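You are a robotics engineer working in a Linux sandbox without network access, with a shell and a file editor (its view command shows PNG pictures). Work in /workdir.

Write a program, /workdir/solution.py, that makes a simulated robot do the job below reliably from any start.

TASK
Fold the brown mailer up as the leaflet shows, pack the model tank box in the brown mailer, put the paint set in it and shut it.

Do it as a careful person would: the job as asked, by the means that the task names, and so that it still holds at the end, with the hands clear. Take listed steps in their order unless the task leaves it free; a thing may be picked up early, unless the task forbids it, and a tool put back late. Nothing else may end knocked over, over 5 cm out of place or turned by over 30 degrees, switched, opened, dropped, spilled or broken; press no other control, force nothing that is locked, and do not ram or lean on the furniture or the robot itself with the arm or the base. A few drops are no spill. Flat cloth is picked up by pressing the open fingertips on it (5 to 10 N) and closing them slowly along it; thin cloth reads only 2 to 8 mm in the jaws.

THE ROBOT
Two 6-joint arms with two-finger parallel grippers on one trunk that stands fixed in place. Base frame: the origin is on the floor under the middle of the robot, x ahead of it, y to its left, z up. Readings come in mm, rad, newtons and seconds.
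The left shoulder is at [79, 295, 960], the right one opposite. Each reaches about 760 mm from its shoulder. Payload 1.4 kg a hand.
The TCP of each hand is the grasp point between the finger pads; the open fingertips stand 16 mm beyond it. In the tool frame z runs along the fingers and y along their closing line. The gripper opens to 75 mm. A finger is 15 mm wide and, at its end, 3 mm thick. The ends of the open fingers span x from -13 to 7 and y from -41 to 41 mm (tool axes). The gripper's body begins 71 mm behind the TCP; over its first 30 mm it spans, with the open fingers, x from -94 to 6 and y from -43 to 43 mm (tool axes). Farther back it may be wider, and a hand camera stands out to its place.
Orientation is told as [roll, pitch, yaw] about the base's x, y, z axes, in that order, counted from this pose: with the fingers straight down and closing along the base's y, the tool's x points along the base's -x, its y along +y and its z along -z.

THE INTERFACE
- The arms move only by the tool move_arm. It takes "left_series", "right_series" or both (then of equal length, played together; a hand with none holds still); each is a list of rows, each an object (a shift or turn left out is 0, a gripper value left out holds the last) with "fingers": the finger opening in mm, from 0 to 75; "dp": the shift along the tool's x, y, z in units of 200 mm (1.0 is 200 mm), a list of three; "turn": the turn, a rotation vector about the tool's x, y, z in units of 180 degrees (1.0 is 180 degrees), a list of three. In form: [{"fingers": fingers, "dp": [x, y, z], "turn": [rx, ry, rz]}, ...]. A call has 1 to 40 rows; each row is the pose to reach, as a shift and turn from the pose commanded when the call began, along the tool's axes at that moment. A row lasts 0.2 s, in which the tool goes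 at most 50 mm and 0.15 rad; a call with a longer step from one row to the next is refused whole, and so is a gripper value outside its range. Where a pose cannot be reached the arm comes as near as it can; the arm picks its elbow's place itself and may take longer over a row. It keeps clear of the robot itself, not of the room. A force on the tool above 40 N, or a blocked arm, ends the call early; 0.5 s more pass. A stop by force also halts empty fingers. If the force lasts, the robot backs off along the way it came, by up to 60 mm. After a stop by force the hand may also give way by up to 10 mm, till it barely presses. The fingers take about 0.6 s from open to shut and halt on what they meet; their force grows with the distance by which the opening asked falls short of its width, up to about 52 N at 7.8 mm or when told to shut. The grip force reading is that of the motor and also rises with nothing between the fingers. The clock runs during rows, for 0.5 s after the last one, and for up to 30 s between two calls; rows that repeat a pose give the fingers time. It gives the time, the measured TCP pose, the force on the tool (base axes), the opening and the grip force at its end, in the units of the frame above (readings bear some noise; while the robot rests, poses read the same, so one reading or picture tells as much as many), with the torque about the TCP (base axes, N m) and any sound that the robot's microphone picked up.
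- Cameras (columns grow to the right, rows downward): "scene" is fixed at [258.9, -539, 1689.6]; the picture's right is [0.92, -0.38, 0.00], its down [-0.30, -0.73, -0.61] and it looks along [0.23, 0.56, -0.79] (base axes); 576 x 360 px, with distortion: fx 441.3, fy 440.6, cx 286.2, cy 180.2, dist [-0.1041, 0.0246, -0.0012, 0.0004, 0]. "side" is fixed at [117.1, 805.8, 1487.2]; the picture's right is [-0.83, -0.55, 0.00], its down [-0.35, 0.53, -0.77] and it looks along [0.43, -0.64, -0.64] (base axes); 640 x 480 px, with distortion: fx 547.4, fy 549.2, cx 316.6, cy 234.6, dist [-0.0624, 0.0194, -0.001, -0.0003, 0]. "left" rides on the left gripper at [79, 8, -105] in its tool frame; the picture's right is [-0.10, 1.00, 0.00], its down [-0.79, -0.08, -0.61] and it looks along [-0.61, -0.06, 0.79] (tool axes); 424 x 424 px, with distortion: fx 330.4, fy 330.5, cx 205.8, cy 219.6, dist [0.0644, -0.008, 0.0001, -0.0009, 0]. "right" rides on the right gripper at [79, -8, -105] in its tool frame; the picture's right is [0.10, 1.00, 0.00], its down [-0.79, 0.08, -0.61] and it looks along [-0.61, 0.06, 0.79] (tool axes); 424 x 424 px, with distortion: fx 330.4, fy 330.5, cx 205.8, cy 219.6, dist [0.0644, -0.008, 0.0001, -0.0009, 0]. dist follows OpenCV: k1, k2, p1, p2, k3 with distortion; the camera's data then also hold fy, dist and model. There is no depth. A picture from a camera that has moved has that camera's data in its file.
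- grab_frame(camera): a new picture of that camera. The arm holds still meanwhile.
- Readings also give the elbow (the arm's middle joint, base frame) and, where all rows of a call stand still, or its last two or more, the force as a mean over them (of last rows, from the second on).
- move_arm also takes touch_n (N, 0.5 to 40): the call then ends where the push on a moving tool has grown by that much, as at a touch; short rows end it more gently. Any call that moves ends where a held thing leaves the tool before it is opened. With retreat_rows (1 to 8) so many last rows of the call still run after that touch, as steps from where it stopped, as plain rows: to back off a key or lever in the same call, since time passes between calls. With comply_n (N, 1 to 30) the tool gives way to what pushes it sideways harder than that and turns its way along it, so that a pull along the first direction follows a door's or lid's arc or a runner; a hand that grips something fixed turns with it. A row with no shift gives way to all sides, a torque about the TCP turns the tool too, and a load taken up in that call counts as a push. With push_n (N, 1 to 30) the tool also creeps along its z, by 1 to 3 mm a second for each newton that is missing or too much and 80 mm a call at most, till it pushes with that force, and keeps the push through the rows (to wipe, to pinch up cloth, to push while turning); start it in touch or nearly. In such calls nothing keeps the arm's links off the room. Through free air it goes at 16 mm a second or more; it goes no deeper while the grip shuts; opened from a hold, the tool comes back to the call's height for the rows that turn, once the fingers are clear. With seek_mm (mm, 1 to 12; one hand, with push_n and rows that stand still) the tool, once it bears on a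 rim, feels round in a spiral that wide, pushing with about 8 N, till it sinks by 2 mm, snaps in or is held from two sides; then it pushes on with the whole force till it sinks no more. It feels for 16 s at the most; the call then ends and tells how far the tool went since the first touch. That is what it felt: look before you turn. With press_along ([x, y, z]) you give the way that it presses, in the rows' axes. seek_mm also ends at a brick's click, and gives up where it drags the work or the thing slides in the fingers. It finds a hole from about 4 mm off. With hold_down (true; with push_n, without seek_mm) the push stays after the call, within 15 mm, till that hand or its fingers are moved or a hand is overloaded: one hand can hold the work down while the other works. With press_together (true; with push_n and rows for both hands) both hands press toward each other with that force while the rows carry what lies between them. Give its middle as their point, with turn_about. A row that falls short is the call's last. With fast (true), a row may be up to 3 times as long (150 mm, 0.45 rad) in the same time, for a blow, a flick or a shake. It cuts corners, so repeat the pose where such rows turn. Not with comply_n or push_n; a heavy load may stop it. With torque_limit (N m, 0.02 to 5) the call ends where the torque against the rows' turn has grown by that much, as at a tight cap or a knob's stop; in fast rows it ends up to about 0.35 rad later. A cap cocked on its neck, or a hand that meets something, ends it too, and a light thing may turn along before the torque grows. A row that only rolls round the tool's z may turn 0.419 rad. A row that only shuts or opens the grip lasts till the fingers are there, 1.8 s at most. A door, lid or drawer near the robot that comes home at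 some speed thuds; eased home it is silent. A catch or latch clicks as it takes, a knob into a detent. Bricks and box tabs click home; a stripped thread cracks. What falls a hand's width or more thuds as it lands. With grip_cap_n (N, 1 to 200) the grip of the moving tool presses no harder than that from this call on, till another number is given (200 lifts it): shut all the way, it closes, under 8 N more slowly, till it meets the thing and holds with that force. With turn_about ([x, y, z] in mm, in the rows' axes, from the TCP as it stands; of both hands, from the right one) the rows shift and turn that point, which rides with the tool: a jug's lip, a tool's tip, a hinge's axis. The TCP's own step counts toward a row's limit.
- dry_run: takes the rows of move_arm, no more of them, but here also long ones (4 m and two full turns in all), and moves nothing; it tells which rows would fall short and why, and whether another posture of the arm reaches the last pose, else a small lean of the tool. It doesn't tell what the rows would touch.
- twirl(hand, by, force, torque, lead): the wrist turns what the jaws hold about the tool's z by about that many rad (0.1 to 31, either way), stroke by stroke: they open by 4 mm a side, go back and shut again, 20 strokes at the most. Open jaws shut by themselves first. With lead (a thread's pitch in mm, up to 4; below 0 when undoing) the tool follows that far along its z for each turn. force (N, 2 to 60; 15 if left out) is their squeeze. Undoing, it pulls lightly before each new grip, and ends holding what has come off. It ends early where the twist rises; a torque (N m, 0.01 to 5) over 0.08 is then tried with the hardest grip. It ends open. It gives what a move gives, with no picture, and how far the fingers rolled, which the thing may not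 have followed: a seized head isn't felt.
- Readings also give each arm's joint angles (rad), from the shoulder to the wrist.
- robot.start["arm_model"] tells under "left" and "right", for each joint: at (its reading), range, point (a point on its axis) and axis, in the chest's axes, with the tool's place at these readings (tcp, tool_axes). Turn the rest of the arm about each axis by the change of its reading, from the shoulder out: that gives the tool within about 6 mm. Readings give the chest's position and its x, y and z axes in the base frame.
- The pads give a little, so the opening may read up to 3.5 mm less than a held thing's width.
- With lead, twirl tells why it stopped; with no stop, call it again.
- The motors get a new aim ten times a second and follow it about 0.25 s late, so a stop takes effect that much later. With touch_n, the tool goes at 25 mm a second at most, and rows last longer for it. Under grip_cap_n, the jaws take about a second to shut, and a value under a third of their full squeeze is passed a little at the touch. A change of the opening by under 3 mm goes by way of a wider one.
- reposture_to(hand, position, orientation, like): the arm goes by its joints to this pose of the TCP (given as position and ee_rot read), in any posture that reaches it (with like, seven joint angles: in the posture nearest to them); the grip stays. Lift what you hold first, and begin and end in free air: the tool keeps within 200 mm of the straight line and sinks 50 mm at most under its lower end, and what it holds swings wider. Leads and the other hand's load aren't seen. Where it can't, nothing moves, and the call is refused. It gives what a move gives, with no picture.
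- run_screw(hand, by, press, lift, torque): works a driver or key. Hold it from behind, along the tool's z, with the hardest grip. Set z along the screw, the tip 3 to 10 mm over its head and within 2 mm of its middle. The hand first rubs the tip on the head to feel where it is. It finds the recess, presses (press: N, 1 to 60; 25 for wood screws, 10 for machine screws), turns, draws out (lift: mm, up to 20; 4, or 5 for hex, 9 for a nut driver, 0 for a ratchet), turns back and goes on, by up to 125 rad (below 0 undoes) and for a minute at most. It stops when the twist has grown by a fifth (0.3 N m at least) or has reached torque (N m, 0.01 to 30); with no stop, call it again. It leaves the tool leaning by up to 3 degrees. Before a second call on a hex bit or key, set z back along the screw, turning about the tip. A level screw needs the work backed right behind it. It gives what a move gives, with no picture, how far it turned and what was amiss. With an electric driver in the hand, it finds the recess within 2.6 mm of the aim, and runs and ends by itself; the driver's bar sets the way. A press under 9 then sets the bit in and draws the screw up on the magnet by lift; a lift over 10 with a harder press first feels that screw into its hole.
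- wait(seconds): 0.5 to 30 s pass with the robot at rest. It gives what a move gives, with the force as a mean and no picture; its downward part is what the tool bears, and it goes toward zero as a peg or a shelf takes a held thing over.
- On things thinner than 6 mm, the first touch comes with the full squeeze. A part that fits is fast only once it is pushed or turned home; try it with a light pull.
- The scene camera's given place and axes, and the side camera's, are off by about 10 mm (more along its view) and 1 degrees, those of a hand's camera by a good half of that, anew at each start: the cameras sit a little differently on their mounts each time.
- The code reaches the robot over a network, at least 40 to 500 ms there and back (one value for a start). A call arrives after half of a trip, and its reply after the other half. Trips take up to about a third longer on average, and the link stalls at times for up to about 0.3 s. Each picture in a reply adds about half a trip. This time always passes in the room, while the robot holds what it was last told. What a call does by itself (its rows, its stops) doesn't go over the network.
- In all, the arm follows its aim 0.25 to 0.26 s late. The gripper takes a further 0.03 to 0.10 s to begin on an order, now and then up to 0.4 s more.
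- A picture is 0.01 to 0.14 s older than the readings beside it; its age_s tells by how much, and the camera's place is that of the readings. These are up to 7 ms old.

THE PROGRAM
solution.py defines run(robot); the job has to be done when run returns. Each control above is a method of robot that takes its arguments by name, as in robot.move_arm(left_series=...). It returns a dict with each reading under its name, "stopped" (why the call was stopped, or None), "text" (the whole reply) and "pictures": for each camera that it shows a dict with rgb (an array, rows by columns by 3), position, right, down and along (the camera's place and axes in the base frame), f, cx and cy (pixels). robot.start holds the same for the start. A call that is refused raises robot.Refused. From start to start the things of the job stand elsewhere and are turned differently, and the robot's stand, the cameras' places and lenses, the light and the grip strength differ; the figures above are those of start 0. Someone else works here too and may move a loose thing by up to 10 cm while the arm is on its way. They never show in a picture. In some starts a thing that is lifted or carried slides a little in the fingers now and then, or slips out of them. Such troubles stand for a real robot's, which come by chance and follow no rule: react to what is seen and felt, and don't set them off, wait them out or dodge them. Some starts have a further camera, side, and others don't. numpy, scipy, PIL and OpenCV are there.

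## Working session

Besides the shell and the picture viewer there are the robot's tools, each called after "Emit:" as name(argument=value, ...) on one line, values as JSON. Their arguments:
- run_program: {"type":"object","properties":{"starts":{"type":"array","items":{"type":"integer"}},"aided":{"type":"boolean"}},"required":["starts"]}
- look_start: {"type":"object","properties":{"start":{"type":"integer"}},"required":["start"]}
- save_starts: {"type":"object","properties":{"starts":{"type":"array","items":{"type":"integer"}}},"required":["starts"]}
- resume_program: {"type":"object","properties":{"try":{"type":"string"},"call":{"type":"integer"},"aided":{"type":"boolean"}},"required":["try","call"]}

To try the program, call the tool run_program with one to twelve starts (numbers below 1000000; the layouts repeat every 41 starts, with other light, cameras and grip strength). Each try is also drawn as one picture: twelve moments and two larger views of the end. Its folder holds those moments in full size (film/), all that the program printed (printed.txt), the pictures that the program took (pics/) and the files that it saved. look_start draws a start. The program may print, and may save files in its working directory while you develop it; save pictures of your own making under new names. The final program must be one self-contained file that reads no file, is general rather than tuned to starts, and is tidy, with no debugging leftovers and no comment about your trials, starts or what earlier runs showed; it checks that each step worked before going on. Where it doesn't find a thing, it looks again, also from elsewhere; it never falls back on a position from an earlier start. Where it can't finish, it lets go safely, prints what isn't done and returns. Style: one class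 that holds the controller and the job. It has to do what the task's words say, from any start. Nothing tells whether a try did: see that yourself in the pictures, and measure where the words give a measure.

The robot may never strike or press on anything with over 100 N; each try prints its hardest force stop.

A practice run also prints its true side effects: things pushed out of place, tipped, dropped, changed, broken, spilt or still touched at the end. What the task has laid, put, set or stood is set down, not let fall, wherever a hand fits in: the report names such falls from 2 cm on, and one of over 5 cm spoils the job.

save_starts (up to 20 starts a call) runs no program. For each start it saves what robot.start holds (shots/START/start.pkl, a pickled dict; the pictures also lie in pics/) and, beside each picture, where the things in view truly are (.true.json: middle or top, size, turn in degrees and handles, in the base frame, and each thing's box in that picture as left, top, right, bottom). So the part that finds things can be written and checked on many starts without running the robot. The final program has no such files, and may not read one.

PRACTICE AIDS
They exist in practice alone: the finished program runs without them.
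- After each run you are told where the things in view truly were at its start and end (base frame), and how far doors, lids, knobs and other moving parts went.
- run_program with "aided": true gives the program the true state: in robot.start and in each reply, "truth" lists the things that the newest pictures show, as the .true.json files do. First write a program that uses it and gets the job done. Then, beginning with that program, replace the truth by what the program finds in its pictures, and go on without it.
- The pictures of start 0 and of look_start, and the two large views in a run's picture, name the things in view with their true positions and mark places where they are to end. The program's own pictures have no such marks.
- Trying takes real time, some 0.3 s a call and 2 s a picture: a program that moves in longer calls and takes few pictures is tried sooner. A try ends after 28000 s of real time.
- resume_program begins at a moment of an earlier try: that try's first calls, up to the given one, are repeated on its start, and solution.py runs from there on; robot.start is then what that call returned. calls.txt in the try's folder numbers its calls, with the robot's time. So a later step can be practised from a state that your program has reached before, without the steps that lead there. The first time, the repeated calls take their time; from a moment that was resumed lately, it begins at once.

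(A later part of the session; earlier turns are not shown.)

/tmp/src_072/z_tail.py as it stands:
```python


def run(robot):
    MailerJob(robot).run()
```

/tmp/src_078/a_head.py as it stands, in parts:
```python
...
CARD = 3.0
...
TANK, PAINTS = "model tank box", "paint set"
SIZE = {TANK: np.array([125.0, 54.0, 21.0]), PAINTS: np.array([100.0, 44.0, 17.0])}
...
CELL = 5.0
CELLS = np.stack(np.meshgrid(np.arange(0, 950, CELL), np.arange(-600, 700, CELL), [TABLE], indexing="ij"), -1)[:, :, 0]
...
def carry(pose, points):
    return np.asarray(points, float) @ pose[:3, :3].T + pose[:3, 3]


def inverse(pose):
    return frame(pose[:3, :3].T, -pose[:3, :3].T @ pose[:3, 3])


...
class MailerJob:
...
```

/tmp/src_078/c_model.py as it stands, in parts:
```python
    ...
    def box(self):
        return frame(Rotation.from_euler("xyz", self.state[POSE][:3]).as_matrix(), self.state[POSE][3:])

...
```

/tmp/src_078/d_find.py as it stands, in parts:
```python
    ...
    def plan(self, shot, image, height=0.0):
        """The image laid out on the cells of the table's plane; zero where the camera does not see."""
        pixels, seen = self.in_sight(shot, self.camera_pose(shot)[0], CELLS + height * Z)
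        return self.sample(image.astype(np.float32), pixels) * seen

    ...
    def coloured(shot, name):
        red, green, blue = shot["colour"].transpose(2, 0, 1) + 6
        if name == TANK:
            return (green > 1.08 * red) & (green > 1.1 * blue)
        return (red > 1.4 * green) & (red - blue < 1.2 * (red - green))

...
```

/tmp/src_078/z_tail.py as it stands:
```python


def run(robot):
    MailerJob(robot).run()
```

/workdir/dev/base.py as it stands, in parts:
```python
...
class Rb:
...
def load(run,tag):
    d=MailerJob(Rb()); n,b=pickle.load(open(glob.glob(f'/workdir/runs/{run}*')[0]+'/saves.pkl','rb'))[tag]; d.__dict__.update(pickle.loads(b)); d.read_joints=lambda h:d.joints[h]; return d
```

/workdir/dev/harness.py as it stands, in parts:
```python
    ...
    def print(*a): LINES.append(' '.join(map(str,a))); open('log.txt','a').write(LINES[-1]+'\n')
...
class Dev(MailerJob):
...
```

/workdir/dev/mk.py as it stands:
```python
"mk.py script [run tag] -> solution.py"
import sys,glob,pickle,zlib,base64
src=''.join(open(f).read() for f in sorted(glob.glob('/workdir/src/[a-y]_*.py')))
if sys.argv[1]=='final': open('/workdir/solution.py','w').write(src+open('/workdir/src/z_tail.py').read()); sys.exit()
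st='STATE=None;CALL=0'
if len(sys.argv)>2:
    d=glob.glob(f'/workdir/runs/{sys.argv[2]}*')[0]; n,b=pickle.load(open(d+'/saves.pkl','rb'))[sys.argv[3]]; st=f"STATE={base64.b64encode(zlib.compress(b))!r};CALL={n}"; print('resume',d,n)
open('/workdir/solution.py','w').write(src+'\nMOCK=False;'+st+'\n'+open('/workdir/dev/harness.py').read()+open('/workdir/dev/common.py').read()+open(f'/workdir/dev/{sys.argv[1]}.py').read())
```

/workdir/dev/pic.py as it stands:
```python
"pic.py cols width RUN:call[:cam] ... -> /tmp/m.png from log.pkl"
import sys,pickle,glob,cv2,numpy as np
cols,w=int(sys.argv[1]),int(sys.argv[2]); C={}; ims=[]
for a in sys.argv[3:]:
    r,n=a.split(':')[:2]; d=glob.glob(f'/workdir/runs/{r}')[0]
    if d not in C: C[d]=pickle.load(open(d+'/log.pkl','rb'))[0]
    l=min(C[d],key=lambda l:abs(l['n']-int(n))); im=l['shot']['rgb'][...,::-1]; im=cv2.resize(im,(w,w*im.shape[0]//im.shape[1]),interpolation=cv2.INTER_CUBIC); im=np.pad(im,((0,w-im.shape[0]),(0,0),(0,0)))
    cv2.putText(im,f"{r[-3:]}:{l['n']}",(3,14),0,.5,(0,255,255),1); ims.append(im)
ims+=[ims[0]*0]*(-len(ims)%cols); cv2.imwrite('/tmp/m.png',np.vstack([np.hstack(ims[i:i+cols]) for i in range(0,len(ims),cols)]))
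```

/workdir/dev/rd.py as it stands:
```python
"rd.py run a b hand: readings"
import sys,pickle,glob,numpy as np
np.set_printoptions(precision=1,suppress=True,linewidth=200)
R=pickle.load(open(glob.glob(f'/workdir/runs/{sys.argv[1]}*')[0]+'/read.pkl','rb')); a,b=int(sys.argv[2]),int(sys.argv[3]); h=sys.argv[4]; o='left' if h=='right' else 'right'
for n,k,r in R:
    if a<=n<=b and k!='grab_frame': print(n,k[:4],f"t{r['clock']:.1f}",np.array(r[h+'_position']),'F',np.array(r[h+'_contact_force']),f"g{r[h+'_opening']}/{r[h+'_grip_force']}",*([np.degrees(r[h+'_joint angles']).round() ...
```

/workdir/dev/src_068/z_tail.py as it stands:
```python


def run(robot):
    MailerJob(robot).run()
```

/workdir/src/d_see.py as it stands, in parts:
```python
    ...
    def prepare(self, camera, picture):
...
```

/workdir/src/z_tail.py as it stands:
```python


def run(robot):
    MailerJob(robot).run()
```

```bash
cd /workdir; cat /tmp/cl.py | head -50; cat dev/mock.py
```

```text
"closure pictures: how do hypotheses score"
import sys; sys.path.insert(0,'/workdir/dev'); from base import *
import time
TN={'lid':'lid','tuck':'tuck flap','back':'back wall'}
def shots(run):
    d0=glob.glob('/workdir/runs/'+run)[0]
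    L,am=pickle.load(open(d0+'/log.pkl','rb')); S=pickle.load(open(d0+'/saves.pkl','rb'))
    if 'shut the lid' not in S: return
    rb=Rb(); rb.start=dict(Rb.start,arm_model=am); d=MailerJob(rb); d.__dict__.update(pickle.loads(S['shut the lid'][1])); last=None
    for l in L:
        T={t['name'].replace('brown mailer ',''):t for t in l['truth']}
        if l['n']>S['shut the lid'][0] and l['camera']=='right' and 'look' in l['where'] and T.get('lid',{}).get('now',0)>35 and abs(np.degrees(l['state'][FOLDS][2])-88)<.1:
            sh=d.prepare('right',dict(rgb=l['shot']['rgb'],right=U,down=V,along=Z,position=(0,0,0),f=1,cx=0,cy=0)); sh.update(l['shot'])
            yield d,l,sh,T
if __name__=='__main__':
  for run in sorted(glob.glob('/workdir/runs/07[23458]_*'))+sorted(glob.glob('/workdir/runs/067_*')):
    run=run.split('/')[-1]
    try: G_=list(shots(run))
    except Exception as e: print(run,repr(e)[:50]); continue
    for d,l,sh,T in G_:
        o=f"{run} {l['n']} true {T['lid']['now']:.0f}/{T.get('tuck flap',{}).get('now',0):.0f}"
        m=T['brown mailer']; P=frame(turn(Z,m['yaw']),m['centre'])
        for hyp in ((88,90),(52,42)):
          for srch in (0,1):
            d.state=l['state'].copy(); d.spread=l['spread'].copy(); d.known=np.degrees(d.state[FOLDS]); d.place(d.box(),8)
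            d.expect('lid',hyp[0],4); d.expect('tuck',hyp[1],4)
            q=d.fit(sh,(18,10,6) if srch else (30,18,10,6),[COURSES['closure']],d.search([sh],70) if srch else None)
            e=np.linalg.norm(d.box()[:2,3]-P[:2,3]-l['bias'])
            o+=f" | q{100*q:.0f} {d.fold('lid'):.0f}/{d.fold('tuck'):.0f} e{e:.0f}"
        print(o,flush=True)
"offline dry run of solution.py with perfect arms: prints margins per call"
import sys,pickle,numpy as np,traceback
G={}; exec(compile(open('/workdir/solution.py').read().replace('MOCK=False','MOCK=True'),'solution.py','exec'),G); globals().update({k:v for k,v in G.items() if not k.startswith('__')})
class Rb:
    class Refused(Exception): pass
    start=pickle.load(open('/workdir/shots/6/start.pkl','rb'))
def play(s,tracks,cap=None):
    N=len(next(iter(tracks.values()))); best={}; rep=[]
    for k in range(N):
        for h,t in tracks.items(): s.joints[h],s.opening[h],s.wrench[h]=t[k]
        for h in tracks if k%3==0 or k==N-1 else ():
            q=s.joints[h]; b=s.balls(h,q,s.opening[h]); g=s.gaps(h,q,s.opening[h]); e=s.arms[h]['range']; m=np.degrees(np.minimum(q-e[:,0],e[:,1]-q)); cg=s.card_gaps(b); nf=len(s.hull(h,0))-27
            B=best.setdefault(h,dict(j=np.full(6,999.),g=np.full(4,999.),c=np.full(17,999.),cb=np.full(17,999.),t=999))
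            B['j']=np.minimum(B['j'],m); B['g']=np.minimum(B['g'],g); B['c']=np.minimum(B['c'],cg); B['cb']=np.minimum(B['cb'],s.card_gaps(b[nf:])); B['t']=min(B['t'],(b[nf:,2]-b[nf:,3]).min()-750)
    f=[x for x in traceback.extract_stack() if x.filename=='solution.py' and x.name not in('move','travel','grip','run','park','leave','land','lift_off')][-1]
    for h,B in best.items():
        j=B['j'].argmin(); nm=lambda c,t:','.join(f"{short(s.panels[i].name)}:{c[i]:.0f}" for i in np.argsort(c)[:4] if c[i]<t)
        print(f"{f.name}:{f.lineno} {h[0]} n{N} J{JOINTS[j]+1}:{B['j'][j]:.0f}",f"room{B['g'][2]:.0f}"*int(B['g'][2]<40),f"ARM{B['g'][3]:.0f}"*int(B['g'][3]<40),f"bodytable{B['t']:.0f}"*int(B['t']<25),'fing',nm(B['c'],6),'| BODY '+nm(B['cb'],14) if B['cb'].min()<14 else '')
    s.reading=dict(s.reading); s.rows=getattr(s,'rows',0)+N+4
    for h in HANDS: s.reading[h+'_opening']=max(3,s.opening[h])+8*(s.opening[h] in(45,35)); s.reading[h+'_grip_force']=50
Dev.play=play; Dev.anchor=lambda s,h:None; Dev.settle=lambda s,*h:None; Dev.read_joints=lambda s,h:s.joints[h] if hasattr(s,'joints') and h in s.joints else MailerJob.read_joints(s,h)
if __name__=='__main__':
    Dev.snap=lambda s,c:{'camera':c}; Dev.fit=lambda s,*a,**k:1; Dev.learn_fingertips=lambda s,*a:None; Dev.table_edge=lambda s,a:CFG[3]
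    Dev.search=lambda s,sh,w=None:s.box() if w else frame(turn(Z,CFG[2]),(*CFG[:2],750))
    def see(s,sh,n,h=0):
        c=CFG[4+(n==PAINTS)]; return (s.box() if h else s.things.get(n,frame(turn(Z,c[2]),(*c[:2],750)))),1
    Dev.see_thing=see; Dev.fit_block=lambda s,sh,n,p,f:(p,1); rs=Dev.roll_side
    def roll(s,h): rs(s,h); s.clicked.add(h)
    Dev.roll_side=roll; Dev.lies_inside=lambda s,n,h:(s.travel(**{PACKER[n]: s.within_reach(PACKER[n], s.spot(s.side(PACKER[n]), (45, -8, 150), s.tilted(0, 5, 6), 75))}),True)[1]
    sl=Dev.shut_lid
    def shut_lid(s,h):
        again=s.fold('lid')>30; sl(s,h)
        if again: s.expect('lid',88,1); s.expect('tuck',90,1)
    Dev.shut_lid=shut_lid
    G['run'](Rb())
```

```bash
cd /workdir; cat > dev/t2.py <<'EOF'
SKIP+=["find the mailer","make room","lay the blank out","raise the front wall","raise the back wall","close the right side","close the left side"]
WATCH.update(shut_lid=(3,'right'))
_sl=Dev.shut_lid; _out=Dev.outside; CNT=[0]
def outside(s,hand,name,u,v,*a,**k):
    if CNT[0]==1 and name=='tuck': v-=22
    return _out(s,hand,name,u,v,*a,**k)
def shut_lid(s,h):
    CNT[0]+=1; w=WATCH.pop('shut_lid') if CNT[0]==1 else None
    try: _sl(s,h)
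    finally:
        if w: WATCH['shut_lid']=w
        CNT[0]+=10*(CNT[0]==1)
Dev.outside=outside; Dev.shut_lid=shut_lid
_li=Dev.lies_inside
def script(d): d.run()
EOF
cat > /tmp/li.py <<'EOF'
import sys; sys.path.insert(0,'/workdir/dev'); from base import *
for run in sorted(glob.glob('/workdir/runs/07[28]_*')):
    try: L,am=pickle.load(open(run+'/log.pkl','rb')); S=pickle.load(open(run+'/saves.pkl','rb'))
    except Exception as e: continue
    rb=Rb(); rb.start=dict(Rb.start,arm_model=am); d=MailerJob(rb); d.__dict__.update(pickle.loads(list(S.values())[-1][1])); o=run[-12:]
    for l in L:
        if l['where'][-1]=='lies_inside' or l['where'][-2:]==['lies_inside','snap']:
            cam=l['camera']; name=TANK if cam=='left' else PAINTS; height=CARD+21*(cam=='right')
            sh=d.prepare(cam,dict(rgb=l['shot']['rgb'],right=U,down=V,along=Z,position=(0,0,0),f=1,cx=0,cy=0)); sh.update(l['shot']); d.state=l['state'].copy()
            size=SIZE[name]; floor=(np.abs(carry(inverse(d.box()), CELLS)[..., :2]) < (80, 48)).all(-1)
            o+=f" {l['n']}{name[0]} {d.plan(sh, d.coloured(sh, name), height + size[2])[floor].sum() * CELL ** 2/ size[0] / size[1]:.2f}"
    print(o,flush=True)
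EOF
cat dev/base.py; python /tmp/li.py
```

```text
import sys,glob,pickle,numpy as np
G={}; exec(compile(''.join(open(f).read() for f in sorted(glob.glob('/workdir/src/[a-y]_*.py'))),'src','exec'),G); globals().update({k:v for k,v in G.items() if not k.startswith('__')})
np.set_printoptions(precision=1,suppress=True,linewidth=200)
class Rb:
    class Refused(Exception): pass
    start=pickle.load(open('/workdir/shots/6/start.pkl','rb'))
def load(run,tag):
    d=MailerJob(Rb()); n,b=pickle.load(open(glob.glob(f'/workdir/runs/{run}*')[0]+'/saves.pkl','rb'))[tag]; d.__dict__.update(pickle.loads(b)); d.read_joints=lambda h:d.joints[h]; return d
072_start124 312m 0.42 353p 0.63
072_start125 343m 0.24 403p 0.57
072_start126 341m 0.41 399p 0.59
072_start127 326m 0.44 373p 0.65
072_start130 316m 0.43 355p 0.68
072_start131 337m 0.42 376p 0.62
072_start132 314m 0.41 371p 0.69
072_start133 320m 0.44 359p 0.58
072_start135 330m 0.44 370p 0.60
072_start138 313m 0.44 355p 0.56
072_start139 354m 0.45 413p 0.63
072_start142 319m 0.28 379p 0.61
078_start164 306m 0.00 349m 0.46
078_start169 312m 0.34 377p 0.58
078_start177 337m 0.45 351m 0.45 398m 0.47 461p 0.00 514p 0.59
078_start178 318m 0.47 399p 0.61
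078_start182 344m 0.43 395p 0.57
078_start185 366m 0.46 413p 0.63
078_start187 304m 0.34 364p 0.61
078_start190 323m 0.43 374p 0.60
078_start193
078_start200 327m 0.52 385p 0.67
078_start202 387m 0.44 454p 0.62
078_start203 352m 0.45 400p 0.62
```

```bash
cd /workdir; grep -n -A14 "== pack the paint" runs/078_start177/log.txt | cut -c1-170; python dev/mk.py t2 078_start169 "pack the model tank box"
```

```text
74:== pack the paint set 398
75-[417 t707] take_front l q72
76-[434 t732] pack r q52
77-[436] find_thing r paint r0.4 at [ 653. -257.] e[ 3. -0.  0.] -0 tilt0
78-Could not pack the paint set yet: the right hand missed the paint set
79-  in pack:1754 pick:1395 l(139,-389,174) m(0,-2,-1) F(2,1,0) g74.4/0 r(-80,269,6) m(1,-2,-1) F(1,-1,-0) g35.0/0
80-[448 t752]   truth front=90 back=83 lo=90 lt=88 rbe=90 ro=90 rt=86 ri=93 rw=2 x=419 y=-92 yaw=-142
81-[457 t766] script r q53
82-[461] lies_inside r paint rinf
83-[477 t796] pack r q50
84-[479] find_thing r paint r0.5 at [ 720. -245.] e[ 3. -2.  0.] -1 tilt0
85-[481] find_thing r paint r0.3 at [ 721. -240.] e[3. 3. 0.] -0 tilt0
86-  pull paint [ 608. -251.]
87-[491] find_thing r paint r0.3 at [ 622. -250.] e[ 3. -1.  0.] 1 tilt0
88-[502] in hand [1.7 0.  0.4] 2.0 paint r1.6 at [ 620. -248.] e[ 4.  1. -2.] 1 tilt1
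resume /workdir/runs/078_start169 272
```

Emit:
resume_program(try="078_start169", call=272, aided=true)

```text
start 169: the program ran to its end; ended at 1015 s after 351 calls; force stops 0; side effects: none; picture: runs/080_start169/film.png
truly, at the start (base frame, mm): brown mailer middle [470.0, -118.0, 751.0], turned -70.0 degrees; model tank box middle [468.0, 260.0, 760.0], turned -98.0 degrees; brown mailer inside top [474.0, -116.0, 753.0], turned -70.0 degrees; paint set middle [662.0, -249.0, 758.0], turned 88.0 degrees; brown mailer left inner wall middle [407.0, 57.0, 751.0], turned to -0.0 degrees (shut 90.0, open 0.0); brown mailer left wall top middle [418.0, 26.0, 751.0], turned to -0.0 degrees (shut 90.0, open 0.0); brown mailer left front ear middle [358.0, -44.0, 751.0], turned to -0.0 degrees (shut 90.0, open 0.0); brown mailer left outer wall middle [430.0, -6.0, 751.0], turned to -0.0 degrees (shut 90.0, open 0.0); brown mailer left back ear middle [510.0, 11.0, 751.0], turned to 0.0 degrees (shut 90.0, open 0.0); brown mailer front wall middle [393.0, -145.0, 751.0], turned to 0.0 degrees (shut 90.0, open 0.0); brown mailer left lid wing middle [589.0, 31.0, 751.0], turned to 0.0 degrees (shut 90.0, open 0.0); brown mailer back wall middle [548.0, -90.0, 751.0], turned to -0.0 degrees (shut 90.0, open 0.0); brown mailer right front ear middle [431.0, -246.0, 751.0], turned to -0.0 degrees (shut 90.0, open 0.0); brown mailer lid middle [623.0, -62.0, 751.0], turned to -0.0 degrees (shut 90.0, open 0.0); brown mailer right inner wall middle [533.0, -292.0, 751.0], turned to -0.0 degrees (shut 90.0, open 0.0); mailer leaflet middle [674.0, 294.0, 883.0], turned -86.0 degrees
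truly, at the end (base frame, mm): brown mailer middle [463.0, -103.0, 751.0], turned -55.0 degrees; model tank box middle [458.0, -103.0, 763.0], turned -59.0 degrees; brown mailer inside top [467.0, -100.0, 753.0], turned -55.0 degrees; paint set middle [460.0, -106.0, 782.0], turned -59.0 degrees; brown mailer tuck flap middle [416.0, -136.0, 866.0], turned to 44.0 degrees (shut 90.0, open 0.0); brown mailer front wall middle [422.0, -132.0, 782.0], turned to 91.3 degrees (shut 90.0, open 0.0); brown mailer right lid wing middle [504.0, -168.0, 823.0], turned to 90.6 degrees (shut 90.0, open 0.0); brown mailer right wall top middle [512.0, -173.0, 813.0], turned to 84.3 degrees (shut 90.0, open 0.0); brown mailer lid middle [471.0, -97.0, 841.0], turned to 53.4 degrees (shut 90.0, open 0.0); brown mailer right outer wall middle [514.0, -175.0, 782.0], turned to 89.6 degrees (shut 90.0, open 0.0); brown mailer left lid wing middle [417.0, -42.0, 823.0], turned to 91.4 degrees (shut 90.0, open 0.0); brown mailer left wall top middle [414.0, -33.0, 813.0], turned to 85.9 degrees (shut 90.0, open 0.0); brown mailer left inner wall middle [417.0, -36.0, 783.0], turned to 93.4 degrees (shut 90.0, open 0.0); brown mailer left outer wall middle [412.0, -30.0, 782.0], turned to 89.6 degrees (shut 90.0, open 0.0); brown mailer back wall middle [505.0, -74.0, 782.0], turned to 91.3 degrees (shut 90.0, open 0.0); mailer leaflet middle [674.0, 294.0, 883.0], turned -86.0 degrees
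truly, parts that move: brown mailer left inner wall turns from 90 (shut) to 0 (open) degrees: -0 at the start, -0 to 93.8 on the way, 93.4 at the end; brown mailer left wall top turns from 90 (shut) to 0 (open) degrees: -0 at the start, -0 to 86.8 on the way, 85.9 at the end; brown mailer left front ear turns from 90 (shut) to 0 (open) degrees: -0 at the start, -0 to 89.5 on the way, 89.5 at the end; brown mailer left outer wall turns from 90 (shut) to 0 (open) degrees: -0 at the start, -0 to 89.6 on the way, 89.6 at the end; brown mailer left back ear turns from 90 (shut) to 0 (open) degrees: 0 at the start, 0 to 89.7 on the way, 89.5 at the end; brown mailer front wall turns from 90 (shut) to 0 (open) degrees: 0 at the start, 0 to 91.3 on the way, 91.3 at the end; brown mailer left lid wing turns from 90 (shut) to 0 (open) degrees: 0 at the start, 0 to 172 on the way, 91.4 at the end; brown mailer back wall turns from 90 (shut) to 0 (open) degrees: -0 at the start, -0 to 91.3 on the way, 91.3 at the end
Not done: shut the lid. troubles 4
```

```bash
cd /workdir; sed -n '/== shut the lid/,$p' runs/080_start169/log.txt | cut -c1-200 | head -90
```

```text
== shut the lid 444
[447 t796] shut l q46
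  land hold_side rise2 l(80,-32,70) m(1,2,-2) F(-2,0,9) g19.6/0 [110.  13. -58.]
[455 t807] shut r q70 lid=-1 tuck=1
[466 t825] shut r q64 e(4,2,-1) lid=-1 tuck=50
[480 t855] shut r q74 e(5,7,-0) lid=53 tuck=41
[484 t860] shut_lid:1540.1 r(0,-42,121) m(-1,-0,-0) F(-0,0,2) g61.8/0 front=91 back=91 lid=53 tuck=44 lo=90 lt=86 li=93 lw=92 rfe=90 rt=84 ri=95 rw=91 x=402 y=-99 yaw=-96
[486 t862] shut_lid:1541.1 l(22,80,54) m(-1,0,1) F(2,-4,1) g25.7/0 
[488 t864] shut_lid:1542.1 l(24,71,50) m(1,1,-3) F(-1,4,-1) g25.7/0 
[490 t866] shut_lid:1543.3 r(3,-45,73) m(2,-0,-1) F(1,-2,3) g62.0/0 l(24,68,51) m(1,-3,-3) F(1,3,-0) g25.7/0 lid=77 tuck=75 yaw=-94
[492 t869] shut_lid:1543.6 r(10,-18,100) m(10,-0,-5) F(3,-7,1) g53.9/1 l(24,71,52) m(1,1,-1) F(1,1,-1) g25.6/0 lid=54 tuck=96 x=413 y=-103 yaw=-88
[494 t871] shut_lid:1543.9 r(11,-25,83) m(11,-12,-11) F(2,-4,1) g32.2/1 l(24,73,54) m(1,3,0) F(2,2,-0) g25.6/0 lid=73 tuck=85 x=421 y=-107 yaw=-82
[496 t872] shut_lid:1545.1 r(11,-27,69) m(10,-8,-9) F(4,-7,11) g34.4/0 lid=82 tuck=76 x=427 y=-105
[498 t874] shut_lid:1548.3 r(8,-41,67) m(7,-4,-7) F(1,-2,3) g53.8/1 l(27,77,54) m(4,6,0) F(-1,2,-0) g25.7/0 lid=86 tuck=52 x=425
[500 t876] shut_lid:1549.2 r(8,-44,67) m(7,-1,3) F(2,-2,18) g61.9/0 l(25,82,56) m(2,2,2) F(2,-5,1) g25.7/0 tuck=35 yaw=-80
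[502 t879] shut_lid:1550.2 l(135,79,50) m(1,-0,-4) F(-1,4,-1) g25.7/0 r(3,-43,153) m(2,0,-1) F(1,-0,-2) g62.1/0 lid=53 tuck=42
[504 t882] shut r q46 e(0,10,-1) front=75/91 lid=55 tuck=79/42
[504 t882] shut r q48 e(0,11,-1) lid=55 tuck=79/42
  search [ 420. -120.]
[508 t886] shut r q83 lid=52 tuck=43
[512 t892] shut_lid:1540.1 r(-0,-43,119) m(-1,-1,-0) F(1,0,1) g61.9/0 tuck=44 ro=90
[514 t894] shut_lid:1541.1 l(22,80,54) m(-1,0,0) F(4,-5,0) g25.7/0 
[516 t896] shut_lid:1542.1 l(23,70,51) m(0,0,-3) F(-2,4,-1) g25.7/0 
[518 t898] shut_lid:1543.3 r(2,-44,74) m(1,1,0) F(1,-1,2) g62.0/0 l(23,68,51) m(0,-2,-3) F(1,2,-1) g25.6/0 lid=74 tuck=79
[520 t900] shut_lid:1543.6 r(8,-18,102) m(7,-1,-4) F(2,-6,1) g53.6/1 l(23,71,53) m(-0,1,-1) F(-0,2,-1) g25.6/0 lid=54 tuck=98 x=436 yaw=-74
[522 t902] shut_lid:1543.9 r(6,-24,89) m(5,-11,-5) F(1,0,2) g37.9/2 l(23,73,53) m(-0,2,-1) F(0,2,-0) g25.6/0 lid=66 tuck=95 x=440 y=-107 yaw=-72
[524 t904] shut_lid:1545.1 r(8,-29,68) m(7,-10,-10) F(3,-5,10) g35.1/0 lid=82 tuck=77 x=447 y=-105 yaw=-69
[526 t906] shut_lid:1548.3 r(5,-43,67) m(4,-6,-7) F(-0,-2,1) g54.4/0 l(25,76,54) m(2,6,0) F(-2,2,-1) g25.7/0 lid=86 tuck=55 x=444
[528 t908] shut_lid:1549.2 r(5,-47,66) m(4,-4,2) F(1,-4,19) g62.0/0 l(23,79,56) m(-0,-0,2) F(1,-4,0) g25.7/0 tuck=37
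[530 t911] shut_lid:1550.2 l(134,79,52) m(1,-0,-1) F(-1,2,-2) g25.7/0 r(2,-42,154) m(1,1,0) F(0,-0,-2) g62.1/0 lid=53 tuck=44
[532 t913] shut r q73 front=77/91 lid=53 tuck=42
[537 t919] shut_lid:1540.1 r(1,-41,118) m(1,1,-1) F(-1,0,1) g62.1/0 
[539 t921] shut_lid:1541.1 l(24,80,55) m(1,1,1) F(4,-2,0) g25.7/0 
[541 t923] shut_lid:1542.1 l(24,71,50) m(1,0,-3) F(-4,3,-2) g25.7/0 
[543 t925] shut_lid:1543.3 r(2,-44,74) m(1,1,1) F(1,1,0) g62.0/0 l(23,67,50) m(0,-3,-3) F(-2,3,-1) g25.7/0 lid=75 tuck=80
[545 t928] shut_lid:1543.6 r(6,-16,105) m(6,1,-1) F(-1,-7,1) g53.8/1 l(22,71,53) m(-1,1,-1) F(-2,3,-0) g25.6/0 lid=55 tuck=94 x=455 yaw=-60
[547 t929] shut_lid:1543.9 r(6,-25,87) m(6,-11,-8) F(2,-0,2) g35.5/0 l(23,73,53) m(-1,3,-0) F(-1,5,1) g25.5/0 lid=69 tuck=92 x=461 yaw=-57
[549 t931] shut_lid:1545.1 r(7,-29,68) m(6,-10,-10) F(2,-5,9) g35.0/0 lid=82 tuck=77 x=465 y=-102 yaw=-55
[551 t933] shut_lid:1548.3 r(5,-44,67) m(5,-6,-7) F(0,-2,1) g54.1/1 l(25,76,53) m(2,6,-0) F(-1,2,-1) g25.9/0 lid=85 tuck=56
[553 t935] shut_lid:1549.2 r(5,-46,66) m(5,-3,2) F(1,-2,16) g62.0/0 l(22,80,56) m(-1,0,2) F(1,-3,1) g25.9/0 lid=87 tuck=39
[555 t938] shut_lid:1550.2 l(134,80,51) m(1,0,-2) F(-3,2,-1) g25.9/0 r(2,-46,154) m(1,-3,-0) F(-0,-0,-2) g62.0/0 lid=53 tuck=44 x=463
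[557 t940] shut r q49 lid=54 tuck=75/44
[557 t940] shut r q49 lid=54 tuck=75/44
  search [ 455. -115.]
[561 t943] shut r q31 e(3,-7,-1) lid=51 tuck=44
[561 t943] shut r q53 lid=55 tuck=44
Could not shut the lid yet: the lid does not stay down
  in shut:1817 l(119,97,52) m(1,0,-2) F(-3,1,-2) g25.9/0 r(-14,-116,226) m(-1,1,1) F(1,2,1) g74.9/0
[563 t943]   truth front=91 back=91 lid=53 tuck=44 lo=90 lt=86 lw=91 ro=90 rt=84 rw=91 x=463 y=-103 yaw=-55
[571 t959] script r q46 lid=54 tuck=43
[571 t959] script r q46 lid=54 tuck=43
  search [ 450. -110.]
[575 t962] script r q48 lid=54 tuck=44
[575 t962] script r q48 lid=54 tuck=44
  search [ 450. -110.]
[579 t966] script r q51 lid=55 tuck=43
[579 t966] script r q51 lid=55 tuck=43
Could not shut the lid yet: the mailer is not to be seen
  in look:1259 l(430,73,177) m(-1,2,2) F(-1,0,-1) g74.9/0 r(-7,-115,226) m(-1,-1,1) F(-0,3,1) g74.9/0
[581 t966]   truth front=91 back=91 lid=53 tuck=44 lo=90 lt=86 lw=91 ro=90 rt=84 rw=91 x=463 y=-103 yaw=-55
[589 t979] script r q51 lid=55 tuck=43
[589 t979] script r q51 lid=55 tuck=45
  search [ 450. -110.]
[593 t982] script r q48 lid=53 tuck=43
[593 t982] script r q48 lid=53 tuck=43
  search [ 450. -110.]
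[597 t985] script r q52 lid=55 tuck=43
[597 t985] script r q52 lid=55 tuck=45
Could not shut the lid yet: the mailer is not to be seen
  in look:1259 l(430,73,177) m(-1,2,2) F(-1,1,-1) g74.9/0 r(-7,-115,226) m(-1,-1,1) F(1,1,2) g74.9/0
[599 t985]   truth front=91 back=91 lid=53 tuck=44 lo=90 lt=86 lw=91 ro=90 rt=84 rw=91 x=463 y=-103 yaw=-55
[607 t998] script r q51 lid=55 tuck=43
[607 t998] script r q49 lid=55 tuck=45
  search [ 450. -110.]
[611 t1002] script r q47 lid=54 tuck=43
[611 t1002] script r q47 lid=54 tuck=43
  search [ 450. -110.]
[615 t1006] script r q51 lid=55 tuck=43
[615 t1006] script r q52 lid=55 tuck=44
Could not shut the lid yet: the mailer is not to be seen
  in look:1259 l(430,73,177) m(-0,2,3) F(-1,1,1) g74.9/0 r(-6,-114,224) m(-0,0,-1) F(1,2,2) g74.9/0
[617 t1006]   truth front=91 back=91 lid=53 tuck=44 lo=90 lt=86 lw=91 ro=90 rt=84 rw=91 x=463 y=-103 yaw=-55
Not done: shut the lid.
[623 t1015] end front=91 back=91 lid=53 tuck=44 lo=90 lt=86 lw=91 ro=90 rt=84 rw=91 x=463 y=-103 yaw=-55
```

```bash
cd /workdir; python dev/pic.py 4 400 '080*169:484' '080*169:490' '080*169:492' '080*169:494' '080*169:496' '080*169:498' '080*169:504' '080*169:575'; python dev/rd.py 080_start169 468 480 right
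```

```text
468 move t830.8 [ 317.2 -256.8  993.4] F [-0.6  0.2 -1.2] g75.1/0.1 | o [497.7  31.1 817.2] 
469 move t833.5 [ 510.3 -124.6  956. ] F [1.7 0.1 0.4] g62.0/0.1 | o [497.6  31.3 817. ] 
470 move t834.3 [ 508.7 -124.   955.5] F [7.1 1.9 0.9] g62.0/0.1 | o [497.5  31.2 816.9] 
471 move t838.1 [ 410.1 -102.   924.1] F [2.8 0.7 5.6] g61.8/0.6 | o [497.5  31.1 816.4] 
472 move t840.0 [ 409.7 -101.7  924. ] F [1.7 0.7 4.3] g61.8/0.3 | o [476.1 -77.2 818.9] 
473 move t841.2 [ 409.7 -101.7  923.9] F [ 0.1 -1.1  5.2] g61.8/0.6 | o [471.  -75.2 816.3] 
474 move t844.5 [342.5 -94.1 865.1] F [-0.4  1.3  0.5] g16.1/0.0 | o [469.3 -75.9 816.2] 
475 move t846.4 [334.  -93.9 841.8] F [-2.   0.6  2.1] g16.0/0.3 | o [469.5 -76.1 816.5] 
476 move t848.4 [342.9 -92.7 836.3] F [-3.  -2.2  2.1] g54.0/0.3 | o [470.6 -76.  817.5] 
477 move t850.1 [342.7 -93.2 835.8] F [-3.5 -2.1 21.2] g61.8/0.0 | o [478.7 -78.4 820.1] 
478 move t852.9 [347.6 -88.2 924.7] F [-0.6 -1.  -1.9] g62.0/0.0 | o [498.9  32.  813.9] 
479 move t854.9 [ 314.5 -254.1  996.1] F [1.2 0.2 1.3] g74.8/0.0 | o [498.9  32.  813.9] 
```

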